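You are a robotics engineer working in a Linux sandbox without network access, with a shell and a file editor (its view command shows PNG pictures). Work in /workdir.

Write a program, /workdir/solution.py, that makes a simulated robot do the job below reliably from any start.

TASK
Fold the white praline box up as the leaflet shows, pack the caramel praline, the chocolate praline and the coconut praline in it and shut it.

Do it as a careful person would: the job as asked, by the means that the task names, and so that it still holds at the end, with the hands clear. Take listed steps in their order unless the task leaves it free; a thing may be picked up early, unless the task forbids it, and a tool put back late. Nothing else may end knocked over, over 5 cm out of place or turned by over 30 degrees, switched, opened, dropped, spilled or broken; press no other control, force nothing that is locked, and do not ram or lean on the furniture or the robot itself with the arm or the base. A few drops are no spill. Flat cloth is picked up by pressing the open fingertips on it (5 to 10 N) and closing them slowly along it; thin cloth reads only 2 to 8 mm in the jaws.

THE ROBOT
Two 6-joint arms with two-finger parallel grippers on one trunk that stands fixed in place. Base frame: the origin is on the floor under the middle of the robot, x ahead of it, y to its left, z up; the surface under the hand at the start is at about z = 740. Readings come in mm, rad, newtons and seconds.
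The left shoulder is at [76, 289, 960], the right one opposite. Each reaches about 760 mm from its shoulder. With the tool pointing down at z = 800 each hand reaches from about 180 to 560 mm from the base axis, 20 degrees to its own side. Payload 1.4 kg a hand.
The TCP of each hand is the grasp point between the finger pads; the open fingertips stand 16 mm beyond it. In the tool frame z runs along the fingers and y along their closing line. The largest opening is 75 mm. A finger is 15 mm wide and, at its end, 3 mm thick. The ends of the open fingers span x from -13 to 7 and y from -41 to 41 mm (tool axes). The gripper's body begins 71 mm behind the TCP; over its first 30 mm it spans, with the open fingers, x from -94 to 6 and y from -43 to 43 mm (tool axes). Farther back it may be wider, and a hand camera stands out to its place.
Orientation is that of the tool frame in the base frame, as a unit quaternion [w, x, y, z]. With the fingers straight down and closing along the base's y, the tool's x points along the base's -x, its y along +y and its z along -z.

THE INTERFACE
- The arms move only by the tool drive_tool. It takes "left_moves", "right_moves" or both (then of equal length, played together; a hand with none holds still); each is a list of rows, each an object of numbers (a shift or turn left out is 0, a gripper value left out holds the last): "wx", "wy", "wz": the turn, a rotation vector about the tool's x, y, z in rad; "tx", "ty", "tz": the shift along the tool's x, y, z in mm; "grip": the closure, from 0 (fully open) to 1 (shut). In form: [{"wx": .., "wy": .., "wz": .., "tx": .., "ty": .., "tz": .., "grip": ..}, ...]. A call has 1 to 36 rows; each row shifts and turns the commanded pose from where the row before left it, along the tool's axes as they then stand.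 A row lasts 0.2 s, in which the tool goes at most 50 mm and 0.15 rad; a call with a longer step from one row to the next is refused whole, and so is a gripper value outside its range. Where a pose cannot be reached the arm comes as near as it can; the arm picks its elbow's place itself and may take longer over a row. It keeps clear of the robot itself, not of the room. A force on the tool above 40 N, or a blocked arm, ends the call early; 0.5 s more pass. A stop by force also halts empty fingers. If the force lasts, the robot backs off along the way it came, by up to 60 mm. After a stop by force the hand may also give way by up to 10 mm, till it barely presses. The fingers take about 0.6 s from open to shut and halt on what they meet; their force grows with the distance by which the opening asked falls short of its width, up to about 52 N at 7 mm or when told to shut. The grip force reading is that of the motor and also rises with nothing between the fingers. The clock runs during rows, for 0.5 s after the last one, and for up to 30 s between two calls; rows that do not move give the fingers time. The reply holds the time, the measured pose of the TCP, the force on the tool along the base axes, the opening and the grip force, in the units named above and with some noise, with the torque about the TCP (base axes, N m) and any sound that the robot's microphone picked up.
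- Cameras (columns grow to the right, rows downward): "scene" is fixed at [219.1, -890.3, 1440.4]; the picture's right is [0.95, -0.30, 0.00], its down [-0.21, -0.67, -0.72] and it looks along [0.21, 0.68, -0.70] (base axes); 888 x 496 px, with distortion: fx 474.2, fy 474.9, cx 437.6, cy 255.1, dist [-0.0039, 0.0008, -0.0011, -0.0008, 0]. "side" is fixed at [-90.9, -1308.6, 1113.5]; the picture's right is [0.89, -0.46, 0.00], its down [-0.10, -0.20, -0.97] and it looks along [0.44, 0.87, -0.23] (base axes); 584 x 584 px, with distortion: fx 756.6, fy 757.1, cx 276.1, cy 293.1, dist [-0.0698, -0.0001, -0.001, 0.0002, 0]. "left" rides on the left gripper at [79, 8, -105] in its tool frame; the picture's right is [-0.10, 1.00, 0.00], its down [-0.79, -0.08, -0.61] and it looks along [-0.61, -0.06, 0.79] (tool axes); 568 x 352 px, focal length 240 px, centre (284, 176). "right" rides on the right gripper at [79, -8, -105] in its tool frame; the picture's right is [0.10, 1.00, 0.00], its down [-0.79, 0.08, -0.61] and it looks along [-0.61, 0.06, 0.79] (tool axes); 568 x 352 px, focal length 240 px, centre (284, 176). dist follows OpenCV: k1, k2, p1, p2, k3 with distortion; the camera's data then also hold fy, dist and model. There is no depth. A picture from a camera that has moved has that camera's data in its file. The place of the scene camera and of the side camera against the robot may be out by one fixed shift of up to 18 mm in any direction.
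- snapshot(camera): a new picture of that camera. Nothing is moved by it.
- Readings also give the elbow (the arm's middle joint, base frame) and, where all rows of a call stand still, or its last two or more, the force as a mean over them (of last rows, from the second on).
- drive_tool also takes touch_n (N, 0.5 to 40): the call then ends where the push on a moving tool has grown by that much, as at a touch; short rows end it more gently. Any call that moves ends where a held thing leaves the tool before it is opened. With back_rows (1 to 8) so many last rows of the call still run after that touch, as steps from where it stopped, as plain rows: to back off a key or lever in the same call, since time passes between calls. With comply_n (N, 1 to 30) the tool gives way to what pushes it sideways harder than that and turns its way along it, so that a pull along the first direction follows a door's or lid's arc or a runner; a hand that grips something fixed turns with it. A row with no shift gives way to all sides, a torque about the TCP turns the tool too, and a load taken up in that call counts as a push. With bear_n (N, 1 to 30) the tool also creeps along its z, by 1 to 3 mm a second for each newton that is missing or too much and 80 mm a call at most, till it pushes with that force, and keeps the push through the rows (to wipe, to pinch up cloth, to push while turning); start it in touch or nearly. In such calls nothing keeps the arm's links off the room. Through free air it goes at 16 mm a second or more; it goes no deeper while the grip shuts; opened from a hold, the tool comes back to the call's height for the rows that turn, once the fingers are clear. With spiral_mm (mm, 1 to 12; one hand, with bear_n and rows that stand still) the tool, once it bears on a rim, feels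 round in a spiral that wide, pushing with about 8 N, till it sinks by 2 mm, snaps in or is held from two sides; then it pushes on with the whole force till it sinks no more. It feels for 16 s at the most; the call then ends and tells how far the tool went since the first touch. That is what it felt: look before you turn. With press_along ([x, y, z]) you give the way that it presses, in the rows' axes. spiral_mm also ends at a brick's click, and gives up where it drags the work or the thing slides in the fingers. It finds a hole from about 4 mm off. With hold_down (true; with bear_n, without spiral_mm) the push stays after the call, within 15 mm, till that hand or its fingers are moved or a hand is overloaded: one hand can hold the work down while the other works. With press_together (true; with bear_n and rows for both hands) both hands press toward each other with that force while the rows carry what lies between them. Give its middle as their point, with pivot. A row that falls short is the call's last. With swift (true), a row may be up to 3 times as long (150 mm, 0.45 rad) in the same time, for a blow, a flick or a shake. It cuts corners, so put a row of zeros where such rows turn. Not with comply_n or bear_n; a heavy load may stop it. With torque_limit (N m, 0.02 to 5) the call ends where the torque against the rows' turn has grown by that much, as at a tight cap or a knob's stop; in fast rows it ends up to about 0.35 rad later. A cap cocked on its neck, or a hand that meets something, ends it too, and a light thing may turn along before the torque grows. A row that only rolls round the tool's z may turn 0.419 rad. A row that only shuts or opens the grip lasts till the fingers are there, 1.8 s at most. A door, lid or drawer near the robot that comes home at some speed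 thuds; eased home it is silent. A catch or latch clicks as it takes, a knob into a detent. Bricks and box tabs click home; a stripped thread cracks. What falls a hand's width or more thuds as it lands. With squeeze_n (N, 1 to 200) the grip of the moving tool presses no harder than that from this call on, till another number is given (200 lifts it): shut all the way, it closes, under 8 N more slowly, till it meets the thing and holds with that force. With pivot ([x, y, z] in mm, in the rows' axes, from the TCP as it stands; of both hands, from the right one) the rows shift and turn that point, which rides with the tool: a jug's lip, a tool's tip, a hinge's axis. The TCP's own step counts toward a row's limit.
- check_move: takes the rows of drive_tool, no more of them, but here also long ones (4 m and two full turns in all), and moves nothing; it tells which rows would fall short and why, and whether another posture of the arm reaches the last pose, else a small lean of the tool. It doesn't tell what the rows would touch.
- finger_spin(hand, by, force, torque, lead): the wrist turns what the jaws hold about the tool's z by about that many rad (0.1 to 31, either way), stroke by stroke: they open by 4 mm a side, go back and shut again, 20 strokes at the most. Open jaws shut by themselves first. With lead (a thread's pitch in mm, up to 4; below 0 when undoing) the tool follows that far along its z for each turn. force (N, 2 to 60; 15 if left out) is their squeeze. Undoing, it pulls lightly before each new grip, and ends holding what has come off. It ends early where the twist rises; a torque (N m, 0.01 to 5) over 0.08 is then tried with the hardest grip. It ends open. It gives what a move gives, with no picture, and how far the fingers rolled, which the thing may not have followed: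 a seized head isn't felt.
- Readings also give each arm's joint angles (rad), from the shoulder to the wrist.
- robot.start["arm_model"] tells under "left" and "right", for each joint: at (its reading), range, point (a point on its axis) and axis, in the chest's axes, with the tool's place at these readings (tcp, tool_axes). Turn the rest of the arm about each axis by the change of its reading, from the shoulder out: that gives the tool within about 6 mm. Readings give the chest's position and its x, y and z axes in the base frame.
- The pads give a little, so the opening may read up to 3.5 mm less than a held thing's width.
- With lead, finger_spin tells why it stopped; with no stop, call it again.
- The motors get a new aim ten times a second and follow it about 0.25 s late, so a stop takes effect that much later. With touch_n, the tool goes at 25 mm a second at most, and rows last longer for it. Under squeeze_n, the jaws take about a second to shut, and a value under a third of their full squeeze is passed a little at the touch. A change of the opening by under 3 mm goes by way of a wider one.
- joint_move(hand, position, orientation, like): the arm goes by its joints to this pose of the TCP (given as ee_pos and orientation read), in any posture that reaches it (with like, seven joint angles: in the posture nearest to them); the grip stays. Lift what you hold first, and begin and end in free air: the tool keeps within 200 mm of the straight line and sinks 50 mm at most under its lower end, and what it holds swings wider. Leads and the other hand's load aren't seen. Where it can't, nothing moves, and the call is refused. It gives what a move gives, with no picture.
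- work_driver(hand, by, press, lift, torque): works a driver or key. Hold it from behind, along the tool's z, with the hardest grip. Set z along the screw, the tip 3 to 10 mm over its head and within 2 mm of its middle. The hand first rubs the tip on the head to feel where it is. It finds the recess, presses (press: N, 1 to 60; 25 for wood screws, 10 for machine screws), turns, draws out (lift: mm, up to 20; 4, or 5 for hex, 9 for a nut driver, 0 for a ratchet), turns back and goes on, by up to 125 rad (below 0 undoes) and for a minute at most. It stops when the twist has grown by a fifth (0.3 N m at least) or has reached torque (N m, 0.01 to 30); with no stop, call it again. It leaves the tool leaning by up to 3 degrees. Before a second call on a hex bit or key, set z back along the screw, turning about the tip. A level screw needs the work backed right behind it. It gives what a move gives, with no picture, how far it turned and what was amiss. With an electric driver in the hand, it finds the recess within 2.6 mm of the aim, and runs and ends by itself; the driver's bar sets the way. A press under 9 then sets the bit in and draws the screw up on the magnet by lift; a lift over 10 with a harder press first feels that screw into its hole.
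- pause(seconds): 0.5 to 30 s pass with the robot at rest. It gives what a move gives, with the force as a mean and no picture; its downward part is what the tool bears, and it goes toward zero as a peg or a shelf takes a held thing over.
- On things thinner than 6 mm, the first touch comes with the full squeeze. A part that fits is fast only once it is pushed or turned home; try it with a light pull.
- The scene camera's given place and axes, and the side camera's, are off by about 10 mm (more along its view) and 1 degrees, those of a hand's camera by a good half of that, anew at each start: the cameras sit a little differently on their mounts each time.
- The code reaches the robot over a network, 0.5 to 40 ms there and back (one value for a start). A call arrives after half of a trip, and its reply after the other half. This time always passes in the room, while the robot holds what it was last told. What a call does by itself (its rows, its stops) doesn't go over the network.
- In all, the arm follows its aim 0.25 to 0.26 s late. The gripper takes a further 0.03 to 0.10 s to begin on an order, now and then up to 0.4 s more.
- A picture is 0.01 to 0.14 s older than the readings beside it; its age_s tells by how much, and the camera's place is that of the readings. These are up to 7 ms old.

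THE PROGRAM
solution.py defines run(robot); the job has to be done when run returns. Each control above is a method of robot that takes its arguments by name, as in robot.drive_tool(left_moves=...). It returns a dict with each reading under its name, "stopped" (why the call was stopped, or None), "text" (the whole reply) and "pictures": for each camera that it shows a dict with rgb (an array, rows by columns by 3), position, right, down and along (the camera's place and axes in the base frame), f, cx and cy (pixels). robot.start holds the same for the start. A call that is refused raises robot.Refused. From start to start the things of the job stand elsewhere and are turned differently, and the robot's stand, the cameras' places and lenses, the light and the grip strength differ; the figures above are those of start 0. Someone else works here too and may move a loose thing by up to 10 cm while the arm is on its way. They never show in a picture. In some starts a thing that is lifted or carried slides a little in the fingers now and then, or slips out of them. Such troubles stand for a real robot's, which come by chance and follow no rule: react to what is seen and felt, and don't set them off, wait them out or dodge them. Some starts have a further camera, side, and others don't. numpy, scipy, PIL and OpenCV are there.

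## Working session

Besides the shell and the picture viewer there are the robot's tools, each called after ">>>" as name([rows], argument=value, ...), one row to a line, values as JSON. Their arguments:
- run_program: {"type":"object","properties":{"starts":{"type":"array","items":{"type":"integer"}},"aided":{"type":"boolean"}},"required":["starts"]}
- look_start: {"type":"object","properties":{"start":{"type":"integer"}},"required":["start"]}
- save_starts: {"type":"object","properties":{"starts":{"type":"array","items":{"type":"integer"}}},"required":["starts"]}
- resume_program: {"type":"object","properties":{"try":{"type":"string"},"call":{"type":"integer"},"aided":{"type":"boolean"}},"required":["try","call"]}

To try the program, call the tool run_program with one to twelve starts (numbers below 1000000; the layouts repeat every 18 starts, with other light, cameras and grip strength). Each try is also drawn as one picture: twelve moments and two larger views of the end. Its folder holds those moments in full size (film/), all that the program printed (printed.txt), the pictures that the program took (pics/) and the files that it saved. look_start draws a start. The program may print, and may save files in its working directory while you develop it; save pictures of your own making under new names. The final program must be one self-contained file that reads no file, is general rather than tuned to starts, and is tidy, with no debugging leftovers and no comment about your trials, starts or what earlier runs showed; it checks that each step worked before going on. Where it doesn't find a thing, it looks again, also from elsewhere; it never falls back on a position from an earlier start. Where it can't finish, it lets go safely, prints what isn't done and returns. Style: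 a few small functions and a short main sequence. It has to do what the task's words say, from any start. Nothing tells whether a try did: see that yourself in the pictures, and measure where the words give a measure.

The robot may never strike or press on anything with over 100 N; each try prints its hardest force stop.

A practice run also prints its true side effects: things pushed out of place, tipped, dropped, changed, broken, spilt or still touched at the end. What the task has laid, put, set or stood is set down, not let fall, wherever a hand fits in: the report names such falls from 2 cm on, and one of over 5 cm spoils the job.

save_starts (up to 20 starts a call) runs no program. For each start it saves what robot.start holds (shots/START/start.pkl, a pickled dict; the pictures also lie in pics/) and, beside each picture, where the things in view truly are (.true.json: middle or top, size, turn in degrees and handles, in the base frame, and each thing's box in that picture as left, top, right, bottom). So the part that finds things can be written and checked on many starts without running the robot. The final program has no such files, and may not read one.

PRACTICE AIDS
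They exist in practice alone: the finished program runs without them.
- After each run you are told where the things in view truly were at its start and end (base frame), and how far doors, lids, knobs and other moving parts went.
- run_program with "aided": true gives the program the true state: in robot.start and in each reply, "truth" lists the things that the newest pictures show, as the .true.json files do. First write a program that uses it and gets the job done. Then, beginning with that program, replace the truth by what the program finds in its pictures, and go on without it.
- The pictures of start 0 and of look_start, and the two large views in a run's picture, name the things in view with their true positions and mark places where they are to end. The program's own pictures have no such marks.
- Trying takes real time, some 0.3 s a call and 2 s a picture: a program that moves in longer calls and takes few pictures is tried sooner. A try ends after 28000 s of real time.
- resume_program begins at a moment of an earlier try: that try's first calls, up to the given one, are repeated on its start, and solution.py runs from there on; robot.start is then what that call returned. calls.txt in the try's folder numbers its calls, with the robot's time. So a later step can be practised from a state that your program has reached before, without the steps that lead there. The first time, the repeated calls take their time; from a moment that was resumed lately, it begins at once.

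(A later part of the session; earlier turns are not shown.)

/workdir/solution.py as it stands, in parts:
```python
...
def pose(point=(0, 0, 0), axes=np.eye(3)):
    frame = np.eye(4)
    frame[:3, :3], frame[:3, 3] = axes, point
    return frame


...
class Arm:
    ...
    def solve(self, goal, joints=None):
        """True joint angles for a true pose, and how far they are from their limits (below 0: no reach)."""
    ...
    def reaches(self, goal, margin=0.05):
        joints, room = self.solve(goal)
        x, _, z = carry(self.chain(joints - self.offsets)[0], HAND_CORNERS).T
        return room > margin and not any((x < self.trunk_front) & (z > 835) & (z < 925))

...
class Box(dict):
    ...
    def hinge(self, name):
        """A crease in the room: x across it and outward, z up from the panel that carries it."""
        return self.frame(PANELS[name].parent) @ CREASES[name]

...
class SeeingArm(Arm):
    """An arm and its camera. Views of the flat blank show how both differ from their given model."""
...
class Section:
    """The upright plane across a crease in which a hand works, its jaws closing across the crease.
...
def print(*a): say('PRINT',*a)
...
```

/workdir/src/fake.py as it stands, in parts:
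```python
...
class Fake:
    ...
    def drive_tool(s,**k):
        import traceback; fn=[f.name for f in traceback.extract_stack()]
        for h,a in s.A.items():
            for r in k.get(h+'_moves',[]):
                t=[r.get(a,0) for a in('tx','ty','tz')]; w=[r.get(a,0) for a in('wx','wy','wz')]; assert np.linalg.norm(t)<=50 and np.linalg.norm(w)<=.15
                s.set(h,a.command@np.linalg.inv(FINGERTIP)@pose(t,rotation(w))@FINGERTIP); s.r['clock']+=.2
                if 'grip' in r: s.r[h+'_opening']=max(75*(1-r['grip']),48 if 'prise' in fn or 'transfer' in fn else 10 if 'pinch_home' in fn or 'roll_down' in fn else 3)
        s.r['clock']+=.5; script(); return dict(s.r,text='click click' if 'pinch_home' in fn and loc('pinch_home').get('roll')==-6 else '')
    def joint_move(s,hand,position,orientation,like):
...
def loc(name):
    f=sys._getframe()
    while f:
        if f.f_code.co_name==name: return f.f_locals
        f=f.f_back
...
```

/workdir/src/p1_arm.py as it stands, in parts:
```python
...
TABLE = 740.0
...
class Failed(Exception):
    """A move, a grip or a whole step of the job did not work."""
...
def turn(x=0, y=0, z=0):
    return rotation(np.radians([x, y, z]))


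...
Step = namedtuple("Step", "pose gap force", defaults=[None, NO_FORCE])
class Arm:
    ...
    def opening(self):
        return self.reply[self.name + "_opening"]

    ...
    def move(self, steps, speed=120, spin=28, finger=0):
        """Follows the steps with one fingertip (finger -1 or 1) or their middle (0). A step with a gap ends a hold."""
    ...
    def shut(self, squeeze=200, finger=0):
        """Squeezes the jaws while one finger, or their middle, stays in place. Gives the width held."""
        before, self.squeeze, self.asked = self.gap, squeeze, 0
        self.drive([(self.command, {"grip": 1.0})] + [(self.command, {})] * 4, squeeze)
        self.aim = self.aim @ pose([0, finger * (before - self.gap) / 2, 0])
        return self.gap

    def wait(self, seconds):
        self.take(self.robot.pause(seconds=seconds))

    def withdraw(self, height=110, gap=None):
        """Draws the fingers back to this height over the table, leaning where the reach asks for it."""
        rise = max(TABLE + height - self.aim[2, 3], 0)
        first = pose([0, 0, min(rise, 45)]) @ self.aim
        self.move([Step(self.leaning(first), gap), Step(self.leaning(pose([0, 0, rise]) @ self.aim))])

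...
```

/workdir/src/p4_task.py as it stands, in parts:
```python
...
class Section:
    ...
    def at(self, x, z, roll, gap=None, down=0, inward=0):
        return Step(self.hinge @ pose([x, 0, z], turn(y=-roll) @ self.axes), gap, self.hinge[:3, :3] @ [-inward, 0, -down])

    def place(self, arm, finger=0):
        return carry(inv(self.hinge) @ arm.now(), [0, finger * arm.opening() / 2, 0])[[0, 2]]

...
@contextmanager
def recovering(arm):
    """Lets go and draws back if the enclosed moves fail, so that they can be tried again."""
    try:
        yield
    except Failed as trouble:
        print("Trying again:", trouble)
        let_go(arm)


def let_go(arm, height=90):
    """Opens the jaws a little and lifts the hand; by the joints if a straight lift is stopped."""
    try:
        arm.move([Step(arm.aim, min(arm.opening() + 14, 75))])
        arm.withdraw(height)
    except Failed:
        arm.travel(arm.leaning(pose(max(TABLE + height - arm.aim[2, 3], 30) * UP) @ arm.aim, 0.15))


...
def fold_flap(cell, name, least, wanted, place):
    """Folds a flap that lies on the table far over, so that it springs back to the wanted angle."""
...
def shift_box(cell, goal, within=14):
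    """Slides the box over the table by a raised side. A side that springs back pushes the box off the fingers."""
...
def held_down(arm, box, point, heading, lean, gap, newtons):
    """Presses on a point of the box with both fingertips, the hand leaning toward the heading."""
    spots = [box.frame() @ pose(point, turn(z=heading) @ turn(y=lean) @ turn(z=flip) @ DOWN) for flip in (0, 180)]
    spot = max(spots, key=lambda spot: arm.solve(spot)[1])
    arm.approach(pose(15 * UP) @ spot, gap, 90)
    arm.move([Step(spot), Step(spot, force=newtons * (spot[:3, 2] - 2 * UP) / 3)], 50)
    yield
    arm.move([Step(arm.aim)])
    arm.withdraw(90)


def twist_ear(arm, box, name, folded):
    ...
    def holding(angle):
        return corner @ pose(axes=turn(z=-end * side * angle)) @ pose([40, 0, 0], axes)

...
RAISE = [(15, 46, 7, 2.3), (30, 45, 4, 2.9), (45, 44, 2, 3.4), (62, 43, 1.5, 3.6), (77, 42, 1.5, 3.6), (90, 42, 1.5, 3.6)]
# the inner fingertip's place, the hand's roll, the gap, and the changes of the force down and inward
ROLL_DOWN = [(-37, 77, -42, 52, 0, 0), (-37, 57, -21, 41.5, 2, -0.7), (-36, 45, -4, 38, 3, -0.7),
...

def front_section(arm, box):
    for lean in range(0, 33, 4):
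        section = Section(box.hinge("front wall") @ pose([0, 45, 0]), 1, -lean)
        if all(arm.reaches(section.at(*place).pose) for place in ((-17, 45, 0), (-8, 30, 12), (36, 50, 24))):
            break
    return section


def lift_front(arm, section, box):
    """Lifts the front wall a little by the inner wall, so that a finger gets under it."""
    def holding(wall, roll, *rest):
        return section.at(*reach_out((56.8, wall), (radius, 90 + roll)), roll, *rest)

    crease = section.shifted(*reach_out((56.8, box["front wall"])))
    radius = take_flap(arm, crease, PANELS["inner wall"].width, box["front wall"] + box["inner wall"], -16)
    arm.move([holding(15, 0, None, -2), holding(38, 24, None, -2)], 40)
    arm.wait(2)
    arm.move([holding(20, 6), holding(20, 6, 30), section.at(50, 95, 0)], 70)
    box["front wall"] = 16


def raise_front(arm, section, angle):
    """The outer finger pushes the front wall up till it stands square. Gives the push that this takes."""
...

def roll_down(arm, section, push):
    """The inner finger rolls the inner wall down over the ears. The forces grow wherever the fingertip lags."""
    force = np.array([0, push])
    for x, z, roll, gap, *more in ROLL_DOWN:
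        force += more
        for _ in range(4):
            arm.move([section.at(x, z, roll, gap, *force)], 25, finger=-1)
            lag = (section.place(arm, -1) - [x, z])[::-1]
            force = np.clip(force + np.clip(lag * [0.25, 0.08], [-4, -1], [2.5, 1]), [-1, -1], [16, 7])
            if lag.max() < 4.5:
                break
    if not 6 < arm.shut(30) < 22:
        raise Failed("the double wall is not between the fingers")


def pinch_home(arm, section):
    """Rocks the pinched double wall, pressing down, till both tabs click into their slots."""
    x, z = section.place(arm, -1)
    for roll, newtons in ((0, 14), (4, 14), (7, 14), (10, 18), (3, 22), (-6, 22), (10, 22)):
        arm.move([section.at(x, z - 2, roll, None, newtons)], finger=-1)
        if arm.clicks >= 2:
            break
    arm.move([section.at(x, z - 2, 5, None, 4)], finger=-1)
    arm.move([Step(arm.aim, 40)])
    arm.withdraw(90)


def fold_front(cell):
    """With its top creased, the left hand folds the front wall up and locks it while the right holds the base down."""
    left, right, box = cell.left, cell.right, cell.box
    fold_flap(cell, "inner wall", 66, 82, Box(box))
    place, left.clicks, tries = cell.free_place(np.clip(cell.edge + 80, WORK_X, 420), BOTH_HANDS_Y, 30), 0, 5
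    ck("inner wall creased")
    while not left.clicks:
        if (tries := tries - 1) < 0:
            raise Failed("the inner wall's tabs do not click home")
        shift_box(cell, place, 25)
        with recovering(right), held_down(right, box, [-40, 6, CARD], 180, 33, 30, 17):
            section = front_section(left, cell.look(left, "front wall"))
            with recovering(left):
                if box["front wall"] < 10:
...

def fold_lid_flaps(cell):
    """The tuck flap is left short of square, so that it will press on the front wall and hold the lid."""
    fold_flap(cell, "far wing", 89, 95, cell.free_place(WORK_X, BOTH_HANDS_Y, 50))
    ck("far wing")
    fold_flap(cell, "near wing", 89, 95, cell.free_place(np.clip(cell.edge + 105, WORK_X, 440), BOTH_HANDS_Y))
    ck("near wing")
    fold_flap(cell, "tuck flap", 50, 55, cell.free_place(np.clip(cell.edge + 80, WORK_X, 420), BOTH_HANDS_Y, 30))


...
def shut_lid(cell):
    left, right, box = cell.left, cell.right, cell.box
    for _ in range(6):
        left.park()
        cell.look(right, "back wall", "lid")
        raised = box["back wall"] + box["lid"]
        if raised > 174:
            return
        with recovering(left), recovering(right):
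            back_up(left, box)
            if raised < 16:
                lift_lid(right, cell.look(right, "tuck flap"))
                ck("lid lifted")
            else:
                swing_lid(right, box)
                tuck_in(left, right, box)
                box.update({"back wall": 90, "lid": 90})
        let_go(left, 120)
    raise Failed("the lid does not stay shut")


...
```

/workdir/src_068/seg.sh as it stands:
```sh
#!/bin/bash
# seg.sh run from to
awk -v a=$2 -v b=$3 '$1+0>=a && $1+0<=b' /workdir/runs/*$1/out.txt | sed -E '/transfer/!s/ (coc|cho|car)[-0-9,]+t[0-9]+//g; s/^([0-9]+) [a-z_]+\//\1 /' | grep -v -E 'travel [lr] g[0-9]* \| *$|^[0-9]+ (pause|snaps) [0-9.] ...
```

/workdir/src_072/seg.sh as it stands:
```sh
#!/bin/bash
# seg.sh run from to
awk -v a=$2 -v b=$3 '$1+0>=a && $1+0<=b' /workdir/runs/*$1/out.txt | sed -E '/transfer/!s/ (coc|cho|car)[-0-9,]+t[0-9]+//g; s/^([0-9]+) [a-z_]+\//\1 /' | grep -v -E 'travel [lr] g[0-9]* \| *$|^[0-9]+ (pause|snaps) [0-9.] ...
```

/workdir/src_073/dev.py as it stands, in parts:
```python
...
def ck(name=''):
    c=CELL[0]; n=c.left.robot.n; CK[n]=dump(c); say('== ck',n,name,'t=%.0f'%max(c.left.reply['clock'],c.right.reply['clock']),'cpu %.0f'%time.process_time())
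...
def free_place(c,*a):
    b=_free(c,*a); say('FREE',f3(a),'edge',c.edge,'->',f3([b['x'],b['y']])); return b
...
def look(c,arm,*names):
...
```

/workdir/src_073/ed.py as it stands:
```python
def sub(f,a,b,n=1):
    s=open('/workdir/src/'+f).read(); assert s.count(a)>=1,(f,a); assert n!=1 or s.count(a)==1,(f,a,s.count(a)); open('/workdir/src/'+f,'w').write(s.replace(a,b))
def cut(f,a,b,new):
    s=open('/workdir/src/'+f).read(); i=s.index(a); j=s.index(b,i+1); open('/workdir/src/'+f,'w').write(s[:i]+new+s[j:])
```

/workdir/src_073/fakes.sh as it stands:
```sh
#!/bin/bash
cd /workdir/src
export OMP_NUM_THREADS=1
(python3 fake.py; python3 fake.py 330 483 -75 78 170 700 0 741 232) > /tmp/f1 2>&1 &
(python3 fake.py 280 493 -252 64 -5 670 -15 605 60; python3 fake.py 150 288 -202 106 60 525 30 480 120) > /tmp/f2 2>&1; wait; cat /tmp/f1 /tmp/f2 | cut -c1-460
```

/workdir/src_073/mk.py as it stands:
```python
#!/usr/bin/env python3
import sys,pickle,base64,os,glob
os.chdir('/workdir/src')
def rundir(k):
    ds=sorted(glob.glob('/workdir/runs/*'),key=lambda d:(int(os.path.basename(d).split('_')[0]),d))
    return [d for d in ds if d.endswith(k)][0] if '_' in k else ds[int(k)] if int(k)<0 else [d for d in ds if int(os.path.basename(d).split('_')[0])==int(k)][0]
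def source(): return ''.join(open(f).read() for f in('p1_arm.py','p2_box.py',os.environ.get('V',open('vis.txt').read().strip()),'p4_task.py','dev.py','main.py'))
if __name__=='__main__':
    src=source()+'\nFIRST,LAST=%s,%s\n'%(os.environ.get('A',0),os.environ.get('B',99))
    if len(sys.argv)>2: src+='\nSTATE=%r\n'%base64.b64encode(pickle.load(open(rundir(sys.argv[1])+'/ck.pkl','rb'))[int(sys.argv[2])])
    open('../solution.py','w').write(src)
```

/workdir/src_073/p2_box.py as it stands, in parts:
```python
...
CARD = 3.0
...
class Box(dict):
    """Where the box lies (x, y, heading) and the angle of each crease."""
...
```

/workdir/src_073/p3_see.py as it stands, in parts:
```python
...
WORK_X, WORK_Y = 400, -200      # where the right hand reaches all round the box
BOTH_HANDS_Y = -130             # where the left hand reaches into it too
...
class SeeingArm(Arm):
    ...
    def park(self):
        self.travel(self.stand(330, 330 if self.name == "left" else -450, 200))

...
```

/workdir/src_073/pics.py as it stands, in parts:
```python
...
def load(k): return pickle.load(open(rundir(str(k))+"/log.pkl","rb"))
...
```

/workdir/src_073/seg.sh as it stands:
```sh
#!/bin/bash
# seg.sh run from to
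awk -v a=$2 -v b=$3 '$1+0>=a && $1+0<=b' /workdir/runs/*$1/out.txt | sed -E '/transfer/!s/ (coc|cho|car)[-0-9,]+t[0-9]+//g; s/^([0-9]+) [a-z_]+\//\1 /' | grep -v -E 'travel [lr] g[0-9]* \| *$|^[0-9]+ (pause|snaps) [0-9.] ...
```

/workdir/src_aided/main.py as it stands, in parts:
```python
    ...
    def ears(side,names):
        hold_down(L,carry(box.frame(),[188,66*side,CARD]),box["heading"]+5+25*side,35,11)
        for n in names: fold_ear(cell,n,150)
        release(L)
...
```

View /workdir/runs/074_start4/film.png

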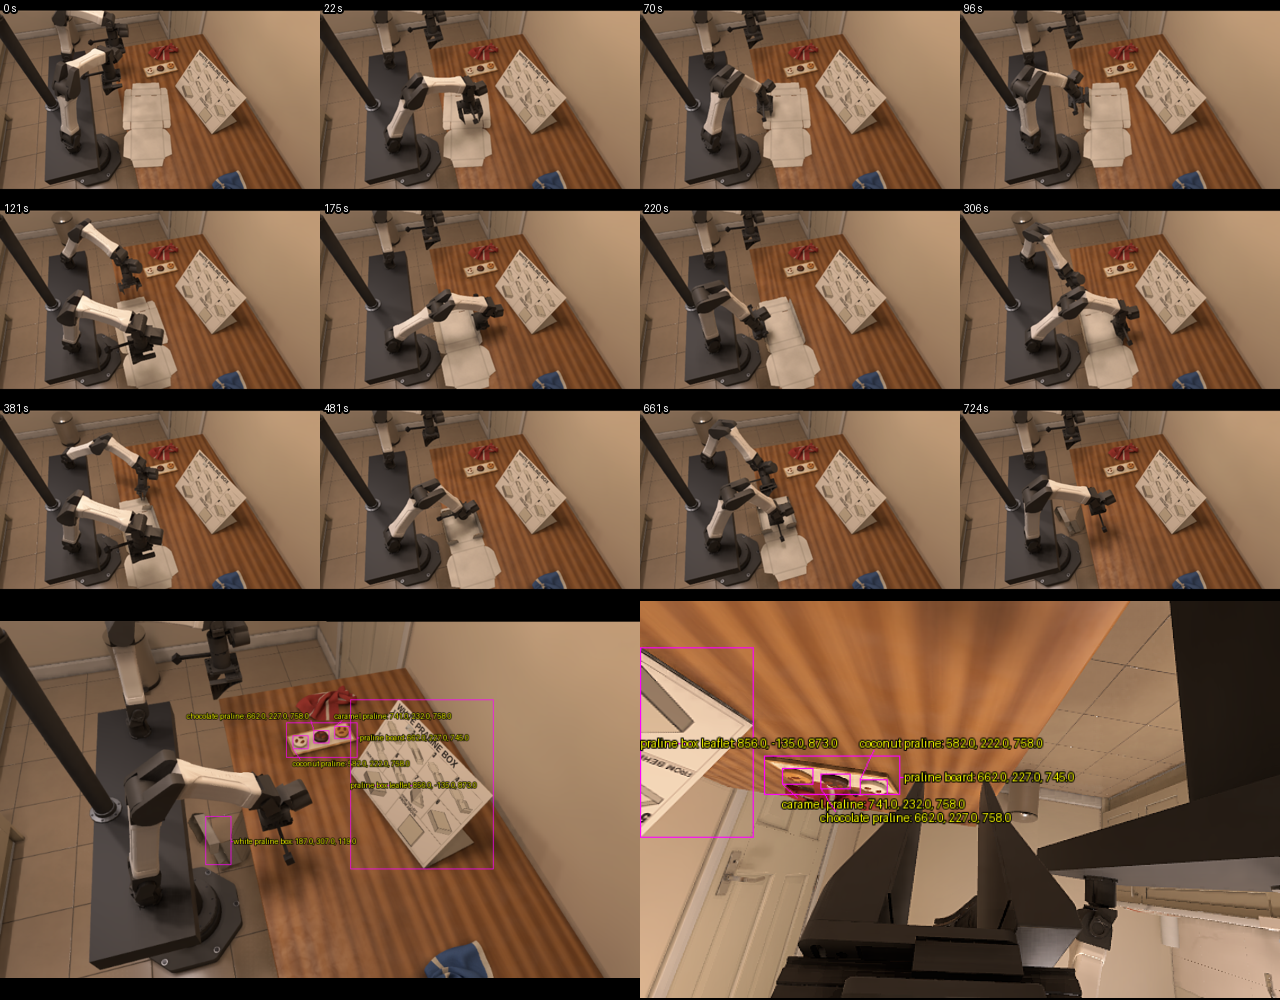

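```bash
cd /workdir/src; cat > e1.py <<'E'
from ed import *
cut('p4_task.py',"# the inner fingertip's place, the hand","def front_section",'''# the inner fingertip's place, the hand's roll, the gap, the force down and the share of the push that the wall still needs
ROLL_DOWN = [(-37, 77, -42, 52, 0, 1), (-37, 57, -21, 41.5, 2, 0.8), (-36, 45, -6, 38, 10, 0.5),
             (-32, 35, -2, 34, 12, 0.2), (-23, 28, 2, 26, 12, 0), (-9, 22, 0, 12, 10, 0)]


''')
sub('p4_task.py',"(-8, 30, 12), (36, 50, 24)","(-8, 35, 28), (36, 50, 24)")
cut('p4_task.py',"def roll_down","def fold_lid_flaps",'''def roll_down(arm, section, push):
    """The inner finger rolls the inner wall down, slowly, since it must draw the sides upright by their ears."""
    steps = [section.at(*place, share * push) for *place, share in ROLL_DOWN]
    arm.move(steps[:2], 25, finger=-1)
    arm.move(steps[2:], 3, finger=-1)
    if section.place(arm, -1)[1] < 12:
        arm.move([section.at(-9, 18, 0, None, -4)], 25, finger=-1)
    if not 6 < arm.shut(30) < 24:
        raise Failed("the double wall is not between the fingers")


def pinch_home(arm, section):
    """Leaning inward on the pinched double wall drags the inner wall down till its tabs click into their slots."""
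    x, z = section.place(arm, -1)
    for roll in (6, 12, 18, 24, 0, 14, 21, 28, 0, 16, 28):
        if arm.clicks < 2:
            arm.move([section.at(x, z - 4, roll, None, 20 - roll / 7)], spin=10, finger=-1)
    arm.move([section.at(x, z - 4, 5, None, 4)], finger=-1)
    arm.move([Step(arm.aim, 62)])
    arm.withdraw(100)


def fold_front(cell):
    """With its top creased, the left hand folds the front wall up and locks it while the right holds the base down."""
    left, right, box = cell.left, cell.right, cell.box
    fold_flap(cell, "inner wall", 66, 82, Box(box))
    place, left.clicks, tries = cell.free_place(np.clip(cell.edge + 80, WORK_X, 420), BOTH_HANDS_Y, 30), 0, 3
    ck("inner wall creased")
    while not left.clicks:
        if (tries := tries - 1) < 0:
            raise Failed("the inner wall's tabs do not click home")
        shift_box(cell, place, 25)
        with recovering(right), held_down(right, box, [-40, 6, CARD], 180, 33, 30, 17), recovering(left, 62):
            section = front_section(left, cell.look(left, "front wall"))
            if box["front wall"] < 10:
                lift_front(left, section, box)
                section = front_section(left, cell.look(left, "front wall"))
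            if box["front wall"] >= 10:
                push, box["front wall"] = raise_front(left, section, box["front wall"]), 52
                ck("raised")
                roll_down(left, section, push)
                box["wall top"] = 35
                lift_off(right)
                right.park()
                pinch_home(left, section)
        left.park()
    square = dict.fromkeys(("front wall", "wall top", "inner wall", "near side", "far side", "near front ear", "far front ear"), 90)
    box.update(square)
    ck("clicked")
    with held_down(right, cell.look(right), [99, 0, 53], 0, 0, 36, 30):
        right.wait(3)
    if cell.look(right, "front wall")["front wall"] < 80:
        raise Failed("the front wall has sprung open")
    box.update(square)


''')
sub('p4_task.py','''    yield
    arm.move([Step(arm.aim)])
    arm.withdraw(90)
''','''    yield
    lift_off(arm)


def lift_off(arm):
    if arm.aim[2, 3] < TABLE + 80:
        arm.move([Step(arm.aim)])
        arm.withdraw(90)
''')
sub('p4_task.py','def recovering(arm):','def recovering(arm, gap=0):')
sub('p4_task.py','''        let_go(arm)


def let_go(arm, height=90):
    """Opens the jaws a little and lifts''','''        let_go(arm, gap)


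def let_go(arm, gap=0, height=95):
    """Opens the jaws a little, or to this gap, and lifts''')
sub('p4_task.py','min(arm.opening() + 14, 75)','np.clip(arm.opening() + 14, gap, 75)')
sub('p4_task.py','let_go(left, 120)','let_go(left, height=120)')
sub('fake.py',"get('roll')==-6","get('roll')==28")
E
python3 e1.py; ./mk.py; ./fakes.sh; A=3 B=3 ./mk.py 073_start4 306
```

```text
BEND 11 48;BEND 12 48;BEND 10 48;BEND 18 45;BEND 11 7;== ck 627 end t=1030 cpu 11;clearance [(18, ['twist_ear', 'move'], [-94.0, 55.0, -120.0], [100.0, 22.0, -105.0], [[312.0, -6.0, 718.0], [463.0, -78.0, 773.0]]), (54, ['raise_front', 'move'], [0.0, -25.0, 0.0], [-94.0, 11.0, -90.0], [[361.0, -72.0, 828.0], [369.0, -176.0, 715.0]]), (49, ['lift_off', 'move'], [-14.0, -55.0, -90.0], [-94.0, 55.0, -90.0], [[365.0, -41.0, 772.0], [399.0, -168.0, 740.0]]), (4
BEND 11 48;BEND 10 39;BEND 10 48;BEND 17 39;BEND 10 7;== ck 696 end t=1124 cpu 21;clearance [(19, ['twist_ear', 'move'], [-94.0, 55.0, -120.0], [100.0, 22.0, -105.0], [[331.0, -6.0, 717.0], [482.0, -78.0, 773.0]]), (54, ['raise_front', 'move'], [0.0, -25.0, 0.0], [-94.0, 11.0, -90.0], [[371.0, -72.0, 828.0], [378.0, -175.0, 713.0]]), (49, ['lift_off', 'move'], [-14.0, -55.0, -90.0], [-94.0, 55.0, -90.0], [[376.0, -41.0, 772.0], [409.0, -168.0, 740.0]]), (4
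BEND 11 48;BEND 12 48;PRINT Trying again: the left hand cannot reach [ 355. -107.  766.];EXC Failed: the inner wall's tabs do not click home ['run:1375', 'main:1384', 'fold_front:1095'];== ck 399 end t=668 cpu 8;clearance [(15, ['twist_ear', 'move'], [-94.0, 55.0, -120.0], [100.0, 22.0, -105.0], [[326.0, -48.0, 713.0], [464.0, -122.0, 772.0]]), (48, ['raise_front', 'move'], [0.0, -25.0, 0.0], [100.0, -22.0, -105.0], [[372.0, -147.0, 835.0], [379.0, -252.0,
BEND 10 48;BEND 19 48;BEND 10 48;BEND 17 48;BEND 12 7;== ck 657 end t=1062 cpu 9;clearance [(16, ['twist_ear', 'move'], [-94.0, -55.0, -90.0], [-45.0, 40.0, -45.0], [[404.0, -14.0, 711.0], [340.0, -83.0, 776.0]]), (55, ['raise_front', 'move'], [0.0, -25.0, 0.0], [-94.0, 55.0, -90.0], [[303.0, -72.0, 827.0], [340.0, -176.0, 719.0]]), (49, ['lift_off', 'move'], [-54.0, -55.0, -90.0], [-94.0, 33.0, -90.0], [[301.0, -40.0, 769.0], [374.0, -166.0, 746.0]]), (53
```

```bash
cd /workdir/src; cat > t2.py <<'E'
import pickle,sys,numpy as np
G={}; exec(compile(open('/workdir/solution.py').read(),'solution.py','exec'),G); globals().update(G); del print
for run in('073_start0','073_start4','073_start6','073_start3'):
  C=pickle.load(open(f'/workdir/runs/{run}/ck.pkl','rb')); S=pickle.loads(C[max(C)])
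  a=SeeingArm.__new__(SeeingArm); a.__dict__.update(S['arms']['left'])
  for x,y in((400,-130),(400,-180),(400,-210),(420,-210)):
    box=Box(S['box'],x=x,y=y,heading=90); out=[]
    for lean in range(0,41,4):
        s=Section(box.hinge("front wall") @ pose([0, 45, 0]), 1, -lean)
        out.append(next((r for r in range(-8,41,2) if not a.reaches(s.at(-6,35,r).pose,0.02)),99))
    print(run,x,y,out,np.degrees(a.solve(s.at(-6,35,out[-1]%99).pose)[0]).round())
print(np.degrees(a.limits).round().tolist())
E
python3 t2.py; grep -h FREE ../runs/07[23]*/out.txt | grep -e -130 | sort | uniq
```

```text
073_start0 400 -130 [18, 22, 24, 28, 30, 32, 36, 38, 99, 99, 99] [ 57.  32. 111.  12. 122.  50.]
073_start0 400 -180 [8, 12, 14, 18, 20, 22, 26, 28, 30, 34, 36] [ 66.  86.  14.  93. 140.  58.]
073_start0 400 -210 [2, 4, 8, 10, 14, 16, 18, 20, 24, 26, 28] [ 66.  86.  14.  89. 137.  58.]
073_start0 420 -210 [-2, 2, 4, 8, 10, 14, 16, 18, 22, 24, 28] [ 65. 152.  14. 178. 137.  53.]
073_start4 400 -130 [18, 20, 24, 26, 28, 32, 34, 36, 40, 99, 99] [ 59.  34. 110.  13. 123.  52.]
073_start4 400 -180 [8, 10, 14, 16, 18, 22, 24, 26, 30, 32, 34] [ 67.  85.  16.  91. 138.  60.]
073_start4 400 -210 [2, 4, 8, 10, 12, 14, 18, 20, 22, 24, 26] [ 68.  85.  14.  87. 135.  60.]
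073_start4 420 -210 [-2, 2, 4, 6, 10, 12, 14, 18, 20, 22, 26] [ 66.  92.  14.  95. 135.  57.]
073_start6 400 -130 [16, 20, 22, 26, 28, 32, 34, 36, 40, 99, 99] [ 58.  34. 110.  13. 122.  51.]
073_start6 400 -180 [8, 10, 14, 16, 18, 22, 24, 26, 30, 32, 34] [ 66.  81.  23.  87. 139.  59.]
073_start6 400 -210 [0, 4, 6, 10, 12, 14, 18, 20, 22, 24, 28] [ 67.  25. 149. 323. 137.  60.]
073_start6 420 -210 [-4, 0, 4, 6, 10, 12, 14, 18, 20, 22, 26] [ 65.  91.  14.  92. 135.  56.]
073_start3 400 -130 [20, 22, 24, 28, 30, 32, 36, 38, 40, 99, 99] [ 59.  33. 111.  12. 123.  52.]
073_start3 400 -180 [10, 12, 14, 18, 20, 22, 26, 28, 30, 32, 36] [ 68.  90.  14.  99. 139.  61.]
073_start3 400 -210 [2, 6, 8, 12, 14, 16, 18, 20, 24, 26, 28] [ 68.  90.  14.  94. 136.  61.]
073_start3 420 -210 [0, 2, 6, 8, 10, 14, 16, 18, 22, 24, 26] [ 66.  86.  14.  86. 135.  58.]
[[-148.0, 173.0], [-88.0, 118.0], [2.0, 175.0], [-88.0, 88.0], [2.0, 178.0], [-118.0, 118.0]]
FREE 400,-130 edge 276.0 -> 400,-140
FREE 400,-130,30 edge 150.0 -> 400,-160
FREE 400,-130,30 edge 240.0 -> 405,-180
FREE 400,-130,30 edge 276.0 -> 400,-180
FREE 400,-130,30 edge 276.0 -> 400,-220
FREE 400,-130,30 edge 320.0 -> 400,-130
FREE 400,-130,50 edge 150.0 -> 400,-130
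FREE 400,-130,50 edge 276.0 -> 400,-140
FREE 400,-130,50 edge 324.0 -> 400,-130
FREE 404,-130,30 edge 324.0 -> 404,-130
FREE 429,-130 edge 324.0 -> 429,-130
```

```bash
cd /workdir/src; cat > e1.py <<'E'
from ed import *
sub('p4_task.py','''        return Step(self.hinge @ pose([x, 0, z], turn(y=-roll) @ self.axes), gap, self.hinge[:3, :3] @ [-inward, 0, -down])
''','''        force = self.hinge[:3, :3] @ turn(x=self.lean / 3) @ [-inward, 0, -down]
        return Step(self.hinge @ pose([x, 0, z], turn(y=-roll) @ self.axes), gap, force)
''')
sub('p4_task.py','''        if all(arm.reaches(section.at(*place).pose) for place in ((-17, 45, 0), (-8, 35, 28), (36, 50, 24))):
''','''        if arm.reaches(section.at(-6, 35, 26).pose):
''')
sub('p4_task.py','''        if arm.clicks < 2:
            arm.move([section.at(x, z - 4, roll, None, 20 - roll / 7)], spin=10, finger=-1)
''','''        if arm.clicks < 2 and arm.reaches(section.at(x, z, roll).pose, 0.02):
            arm.move([section.at(x, z - 3, roll, None, 19 - roll / 5)], spin=10, finger=-1)
''')
sub('p4_task.py','''holding(38, 24, None, -2)], 40)''','''holding(40, 19, None, -2)], 40)''')
sub('fake.py',"get('roll')==28","get('roll')==16")
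E
python3 e1.py; ./mk.py; ./fakes.sh | cut -c1-150; A=3 B=3 ./mk.py 073_start4 306
```

```text
BEND 11 48;BEND 12 48;BEND 10 48;BEND 18 45;BEND 11 7;== ck 628 end t=1033 cpu 12;clearance [(18, ['twist_ear', 'move'], [-94.0, 55.0, -120.0], [100.0
BEND 11 48;BEND 10 39;BEND 10 48;BEND 17 39;BEND 10 7;== ck 697 end t=1127 cpu 22;clearance [(19, ['twist_ear', 'move'], [-94.0, 55.0, -120.0], [100.0
BEND 11 48;BEND 12 48;BEND 10 48;BEND 17 45;BEND 10 7;== ck 641 end t=1043 cpu 14;clearance [(15, ['twist_ear', 'move'], [-94.0, 55.0, -120.0], [100.0
BEND 10 48;BEND 19 48;BEND 10 48;BEND 17 48;BEND 12 7;== ck 658 end t=1065 cpu 10;clearance [(16, ['twist_ear', 'move'], [-94.0, -55.0, -90.0], [-45.0
```

>>> resume_program(try="073_start4", call=306, aided=true)

```text
start 4: the program ran to its end; ended at 746 s after 146 calls; force stops 0; side effects: none; picture: runs/075_start4/film.png
truly, at the start (base frame, mm): white praline box middle [483.0, -75.0, 741.0], turned 168.0 degrees; caramel praline middle [741.0, 232.0, 758.0], turned -86.0 degrees; white praline box inside top [483.0, -76.0, 743.0], turned 168.0 degrees; chocolate praline middle [662.0, 227.0, 758.0], turned -46.0 degrees; coconut praline middle [582.0, 222.0, 758.0], turned -6.0 degrees; white praline box right side middle [364.0, -49.0, 741.0], turned to 0.0 degrees (shut 90.0, open 0.0); white praline box right back ear middle [338.0, -172.0, 741.0], turned to 0.0 degrees (shut 90.0, open 0.0); white praline box right front ear middle [391.0, 76.0, 741.0], turned to -0.0 degrees (shut 90.0, open 0.0); white praline box inner wall middle [522.0, 104.0, 741.0], turned to 0.0 degrees (shut 90.0, open 0.0); white praline box wall top middle [516.0, 77.0, 741.0], turned to -0.0 degrees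 (shut 90.0, open 0.0); white praline box back wall middle [456.0, -198.0, 741.0], turned to -0.0 degrees (shut 90.0, open 0.0); white praline box front wall middle [510.0, 49.0, 741.0], turned to -0.0 degrees (shut 90.0, open 0.0); white praline box right lid wing middle [321.0, -297.0, 741.0], turned to 0.0 degrees (shut 90.0, open 0.0); white praline box lid middle [431.0, -317.0, 741.0], turned to -0.0 degrees (shut 90.0, open 0.0); praline board middle [662.0, 227.0, 745.0], turned 94.0 degrees; white praline box left side middle [602.0, -100.0, 741.0], turned to 0.0 degrees (shut 90.0, open 0.0)
truly, at the end (base frame, mm): white praline box middle [416.0, -87.0, 742.0], turned -179.0 degrees; caramel praline middle [741.0, 232.0, 758.0], turned -86.0 degrees; white praline box inside top [416.0, -89.0, 743.0], turned -179.0 degrees; chocolate praline middle [662.0, 227.0, 758.0], turned -46.0 degrees; coconut praline middle [582.0, 222.0, 758.0], turned -6.0 degrees; white praline box lid flap middle [422.0, -453.0, 742.0], turned to 0.0 degrees (shut 90.0, open 0.0); white praline box right lid wing middle [309.0, -341.0, 742.0], turned to 0.1 degrees (shut 90.0, open 0.0); white praline box lid middle [420.0, -336.0, 741.0], turned to 0.0 degrees (shut 90.0, open 0.0); white praline box left lid wing middle [532.0, -337.0, 742.0], turned to 0.3 degrees (shut 90.0, open 0.0); white praline box right back ear middle [344.0, -189.0, 772.0], turned to 86.4 degrees (shut 90.0, open 0.0); white praline box back wall middle [418.0, -214.0, 741.0], turned to -0.0 degrees (shut 90.0, open 0.0); white praline box wall top middle [414.0, 45.0, 785.0], turned to 34.0 degrees (shut 90.0, open 0.0); white praline box left back ear middle [491.0, -186.0, 771.0], turned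 to 86.2 degrees (shut 90.0, open 0.0); white praline box inner wall middle [414.0, 22.0, 796.0], turned to 74.5 degrees (shut 90.0, open 0.0); white praline box right front ear middle [341.0, 12.0, 772.0], turned to 85.5 degrees (shut 90.0, open 0.0); white praline box front wall middle [414.0, 29.0, 761.0], turned to 52.6 degrees (shut 90.0, open 0.0)
truly, parts that move: white praline box right side turns from 90 (shut) to 0 (open) degrees: 0 at the start, 0 to 88.2 on the way, 78.3 at the end; white praline box right back ear turns from 90 (shut) to 0 (open) degrees: 0 at the start, 0 to 86.9 on the way, 86.4 at the end; white praline box right front ear turns from 90 (shut) to 0 (open) degrees: -0 at the start, -0 to 112.3 on the way, 85.5 at the end; white praline box inner wall turns from 90 (shut) to 0 (open) degrees: 0 at the start, 0 to 125.8 on the way, 74.5 at the end; white praline box wall top turns from 90 (shut) to 0 (open) degrees: -0 at the start, -0 to 65.3 on the way, 34 at the end; white praline box back wall turns from 90 (shut) to 0 (open) degrees: -0 at the start, -0.5 to 1 on the way, -0 at the end; white praline box front wall turns from 90 (shut) to 0 (open) degrees: -0 at the start, -0.1 to 90.6 on the way, 52.6 at the end; white praline box right lid wing turns from 90 (shut) to 0 (open) degrees: 0 at the start, 0 to 0.1 on the way, 0.1 at the end
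```

```bash
cd /workdir/src; ./o.py 1; ./seg.sh 075_start4 331 420
```

```text
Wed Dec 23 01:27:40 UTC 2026
075_start4 309:IW77 >400,-130 [309 inner wall creased t=494] 312 324 331:FW3 343:FW14 [347 raised t=548] 377:FW54 sh0.74 [381 raised t=618] 417:FW54 sh0.73 [421 raised t=688] <EXC Failed: the inner wall's tabs do not click home ['fold_front:1096']> [452 end t=746]
331 LOOK FW3(0) at 3,-4,-1 sh0.95 1s
332 travel l g75 | 403,-126
333 approach l e -1,3,-1 F 1,-1,2 g16 | 
334 take_flap l e 2,2,-1 F 0,-1,3 g16 | 
335 take_flap l e 0,1,-2 F -1,-2,8 g2 | WT0 IW80
336 shut l e 0,1,-2 F -1,-1,8 g2/60 | 
337 lift_fron l e 3,2,-4 F 9,7,-2 g2/59 | FW30 WT2 IW78
339 lift_fron l e 0,-1,-1 F -4,-2,-3 g30 | FW13 WT1
341 travel l e -2,4,-1 F 3,3,-1 g74 | 
343 snaps  | FF83
343 LOOK FW14(13) at 2,-6,-2 sh0.96 1s
345 approach l e 2,2,-2 F 1,0,3 g74 | 
346 raise_fro l e 1,0,-1 F 5,4,5 g74 | 
347 raise_fro l e 0,0,-1 F 8,7,3 g75 | 404,-126 FS78 NF89 FF89 FW88
348 roll_down l e -1,0,1 F 7,4,4 g42 | NS78 NF92 FF91 FW91 WT2 IW86
349 roll_down l e -13,0,11 F 5,2,11 g38 | NS82 FS82 NF91 WT12 IW111
350 roll_down l e -5,-2,1 F -4,-2,9 g21 | NS86 FS86 NF90 FF90 FW90 WT28 IW126
351 roll_down l e -1,-2,-2 F -2,-2,8 g13 | 404,-125 NS87 FS87 WT45 IW124
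352 shut l e 1,-2,-3 F -3,-2,6 g8/27 | NS88 FS88 FW91 WT56 IW123
353 lift_off r e 2,1,4 F -1,-1,6 g29 | WT58 IW121
354 withdraw r e 2,-1,1 F -1,-1,-4 g30 | FW90
355 travel r g30 | WT59
356 pinch_hom l e 0,0,0 F 9,8,19 g10/33 | WT60 IW120
357 pinch_hom l e 0,0,0 F 8,5,18 g13/31 | WT61 IW119
358 pinch_hom l e -1,0,-2 F 8,4,16 g16/32 | IW118
359 pinch_hom l e -2,0,-3 F 14,8,14 g20/30 | 404,-126
360 pinch_hom l e -4,-2,-3 F -7,-3,16 g8/27 | t2 WT60 IW120
361 pinch_hom l e -4,-2,-5 F 10,7,16 g14/33 | 406,-130 t0 WT61 IW118
362 pinch_hom l e -11,-4,-6 F 11,5,14 g17/30 | 408,-136 WT62
363 pinch_hom l e -25,-6,-8 F -4,-5,12 g20/31 | 411,-149
364 pinch_hom l e -21,-8,-7 F -7,-1,11 g8/27 | 410,-144 t6 WT60 IW120 LID-1
365 pinch_hom l e -26,-10,-9 F 2,0,13 g12/34 | 416,-153 t0 WT61 IW119 BW1
366 pinch_hom l e -34,-11,-11 F 13,8,12 g19/32 | 418,-161 h92 WT63 IW117 BW0
367 pinch_hom l e -9,-8,-8 F -7,-4,-1 g9/25 | 408,-130 h90 FB86 WT60 IW120
368 pinch_hom l e -2,-1,-6 F -6,-4,-4 g62 | 406,-124 NS81 FS81 NF85 FF83 FW58 WT33 IW75
369 withdraw l e -3,-2,-2 F 1,1,-3 g62 | NS77 FS79 FW52 IW74 LID0
372 approach r e -1,3,-2 F 0,4,4 g30 | 
373 held_down r e 3,1,2 F -2,3,20 g30 | 
375 travel l e -4,6,0 F -2,-1,2 g75 | 
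377 LOOK FW54(52) at 3,-4,-1 sh0.74 2s
379 approach l e 2,0,-2 F 0,0,4 g75 | 
380 raise_fro l e 1,-1,-2 F 3,3,2 g75 | 
381 raise_fro l e -1,0,1 F 6,3,2 g75 | NS78 NF112 FF90 FW88 WT28 IW65
382 roll_down l e -1,-1,0 F 3,0,2 g42 | NS79 NF96 WT27
383 roll_down l e -15,-1,6 F 3,2,8 g38 | NS84 FS84 NF91 FF91 FW90 WT31 IW98
384 roll_down l e -16,-1,0 F -4,-3,0 g35 | h91 NS85 FS85 NF89 FF89 FW89 WT36 IW104 stopped in row 8 (left hand): the held thing left the tool; the commanded pose is now the measured one
385 press_aga r e 4,1,5 F -1,-1,0 g30 | 406,-125 WT38 stopped in row 2 (left hand): the held thing left the tool; the commanded pose is now the measured one
386 press_aga l e -8,0,-11 F -8,-5,3 g34 | 406,-121 NS86 FS86 NF90 FF90 WT42 IW109
387 press_aga r e 3,2,2 F -2,2,18 g29 | 403,-113 IW107
388 roll_down l e 7,2,-16 F -6,-4,0 g18 | 403,-111 NS88 FS88 FW90 WT51 IW118 stopped in row 10 (left hand): the held thing left the tool; the commanded pose is now the measured one
389 press_aga r e 4,2,2 F -2,4,22 g30 | 404,-112 WT54 IW119
390 roll_down l e 9,3,-20 F -6,-5,2 g13 | IW121
391 roll_down l e 7,4,-14 F -3,-3,-6 g13 | WT55 IW120
392 shut l e 8,4,-14 F -1,-1,-5 g8/40 | FW91 WT58 IW122
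393 lift_off r e 4,0,5 F -1,-1,5 g30 | IW121
394 withdraw r e 4,-1,0 F -1,0,-4 g30 | 
395 travel r g30 | 404,-114 h90 FW90
396 pinch_hom l e -3,2,-1 F 6,3,19 g9/32 | 405,-118 WT60 IW120
397 pinch_hom l e -8,0,-2 F 6,3,17 g13/30 | 408,-124 IW119
398 pinch_hom l e -19,-3,-2 F 9,3,16 g16/33 | 412,-134 BW1
399 pinch_hom l e -24,-4,-3 F 13,5,16 g19/31 | 414,-140 FW91 IW120
400 pinch_hom l e -25,-5,-3 F -6,2,16 g8/29 | 414,-138 h91 t6 FW90 LID-1
401 pinch_hom l e -25,-6,-2 F 9,4,16 g11/33 | 417,-141 t0 IW119 BW0
402 pinch_hom l e -32,-8,-3 F 10,5,16 g15/33 | 420,-148 FW91 IW120 BW1
403 pinch_hom l e -35,-9,-2 F 12,4,15 g20/30 | 421,-151 WT59 BW0
404 pinch_hom l e -34,-10,-3 F -10,-1,13 g8/28 | 421,-146 t8 FW90 WT60 LID-2
405 pinch_hom l e -35,-12,-2 F 9,6,14 g12/30 | 425,-150 h92 t0 IW119 BW1
406 pinch_hom l e -39,-12,-1 F 12,4,15 g19/34 | 426,-155 FW91 WT59 IW120
407 pinch_hom l e -15,-11,1 F -7,-5,1 g9/27 | 418,-126 h90 FW90 BW0
408 pinch_hom l e -5,-8,3 F -3,-3,-1 g62 | 417,-116 NS87 FS87 NF89 FF89 FW88 WT45 IW105
409 withdraw l e 1,-1,-4 F 0,-1,-2 g62 | 411,-104 h91 NS78 FS80 NF86 FF83 FW52 WT33 IW75
410 travel l g62 | LID0
412 approach r e 0,3,0 F 0,0,4 g30 | 
413 held_down r e 4,2,2 F -2,5,21 g30 | FS79
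415 travel l e -5,5,1 F 5,5,-2 g75 | 
417 LOOK FW54(52) at 3,-4,-1 sh0.73 1s
419 approach l e 2,3,0 F 2,1,4 g75 | 
420 raise_fro l e -1,0,-2 F 2,2,3 g75 | 
```

```bash
cd /workdir/src; cat > e1.py <<'E'
from ed import *
cut('p4_task.py',"def pinch_home","def fold_lid_flaps",'''def press_home(left, right, box):
    """The right hand presses on top of the pinched double wall till the tabs click into their slots."""
    lift_off(right)
    with held_down(right, box, [106, -62, 50], 215, 33, 0, 29):
        for squeeze in (5, 12, 5):
            if left.clicks + right.clicks < 2:
                left.move([Step(left.aim, left.gap + 3.5)])
                left.shut(squeeze)
        left.move([Step(left.aim, 62)])
        right.wait(2)
    left.withdraw(100)


def fold_front(cell):
    """With its top creased, the left hand folds the front wall up and over while the right holds the base down."""
    left, right, box = cell.left, cell.right, cell.box
    fold_flap(cell, "inner wall", 66, 82, Box(box))
    place, left.clicks, right.clicks = cell.free_place(np.clip(cell.edge + 80, WORK_X, 420), BOTH_HANDS_Y, 30), 0, 0
    ck("inner wall creased")
    for _ in range(2):
        shift_box(cell, place, 25)
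        with recovering(right), held_down(right, box, [-40, 6, CARD], 180, 33, 30, 17), recovering(left, 62):
            if cell.look(left, "front wall")["front wall"] < 10:
                lift_front(left, front_section(left, box), box)
                if cell.look(left, "front wall")["front wall"] < 10:
                    raise Failed("the front wall lies too low for a finger")
            section = front_section(left, box)
            push, box["front wall"] = raise_front(left, section, box["front wall"]), 52
            roll_down(left, section, push)
            box["wall top"] = 35
            ck("rolled")
            press_home(left, right, box)
        left.park()
        if left.clicks + right.clicks:
            box.update(LOCKED_SQUARE)
            if cell.look(right, "front wall")["front wall"] > 80:
                return box.update(LOCKED_SQUARE)
    raise Failed("the inner wall's tabs do not click home")


''')
sub('p4_task.py','''(-9, 22, 0, 12, 10, 0)]
''','''(-9, 22, 0, 12, 9, 0)]
LOCKED_SQUARE = dict.fromkeys(("front wall", "wall top", "inner wall", "near side", "far side", "near front ear", "far front ear"), 90)
''')
sub('p4_task.py','''    if section.place(arm, -1)[1] < 12:
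        arm.move([section.at(-9, 18, 0, None, -4)], 25, finger=-1)
''','')
sub('p4_task.py','section.at(-6, 35, 26)','section.at(-6, 35, 18)')
sub('p4_task.py','''    for lean in range(0, 33, 4):
        section = Section(box.hinge("front wall") @ pose([0, 45, 0]), 1, -lean)''','''    for lean in range(12, 33, 4):
        section = Section(box.hinge("front wall") @ pose([0, 52, 0]), 1, -lean)''')
sub('fake.py',"'pinch_home' in fn and loc('pinch_home').get('roll')==16","'press_home' in fn and loc('press_home').get('squeeze')==12")
sub('fake.py',"pinch_home","press_home",9)
E
python3 e1.py; ./mk.py; sed -i 's/cut -c1-460/cut -c1-${W:-460}/' fakes.sh; W=1100 ./fakes.sh | sed 's/\.0//g'
```

```text
BEND 11 48;BEND 12 48;BEND 10 48;BEND 18 45;BEND 11 7;== ck 616 end t=1011 cpu 11;clearance [(18, ['twist_ear', 'move'], [-94, 55, -120], [100, 22, -105], [[312, -6, 718], [463, -78, 773]]), (55, ['raise_front', 'move'], [0, -25, 0], [-94, 33, -90], [[355, -71, 827], [369, -176, 715]]), (2, ['press_home', 'move'], [-45, -40, -45], [-54, 55, -90], [[346, -26, 756], [407, -49, 695]]), (48, ['tuck_in', 'move'], [0, -25, 0], [0, 25, 0], [[403, -47, 836], [402, -137, 833]])]
BEND 11 48;BEND 10 39;BEND 10 48;BEND 17 39;BEND 10 7;== ck 685 end t=1105 cpu 23;clearance [(19, ['twist_ear', 'move'], [-94, 55, -120], [100, 22, -105], [[331, -6, 717], [482, -78, 773]]), (55, ['raise_front', 'move'], [0, -25, 0], [-94, 33, -90], [[364, -71, 826], [378, -175, 713]]), (3, ['press_home', 'move'], [-20, 0, -45], [-94, 55, -90], [[363, -36, 774], [415, -49, 688]]), (48, ['tuck_in', 'move'], [0, -25, 0], [0, 25, 0], [[413, -47, 836], [412, -137, 833]])]
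BEND 11 48;BEND 12 48;BEND 10 48;BEND 17 45;BEND 10 7;== ck 631 end t=1025 cpu 14;clearance [(15, ['twist_ear', 'move'], [-94, 55, -120], [100, 22, -105], [[326, -48, 713], [464, -122, 772]]), (48, ['raise_front', 'move'], [0, -25, 0], [100, -22, -105], [[366, -146, 834], [379, -252, 705]]), (11, ['press_home', 'held_down'], [-94, 11, -90], [100, -22, -105], [[355, -82, 740], [445, -109, 725]]), (50, ['tuck_in', 'move'], [0, -25, 0], [0, 25, 0], [[418, -57, 837], [402, -147, 833]])]
BEND 10 48;BEND 19 48;BEND 10 48;BEND 17 48;BEND 12 7;== ck 646 end t=1043 cpu 10;clearance [(16, ['twist_ear', 'move'], [-94, -55, -90], [-45, 40, -45], [[404, -14, 711], [340, -83, 776]]), (52, ['raise_front', 'move'], [0, -25, 0], [-94, 55, -90], [[293, -75, 832], [340, -176, 719]]), (53, ['tuck_in', 'move'], [-45, -40, -45], [0, 25, 0], [[363, -47, 836], [399, -140, 861]])]
```

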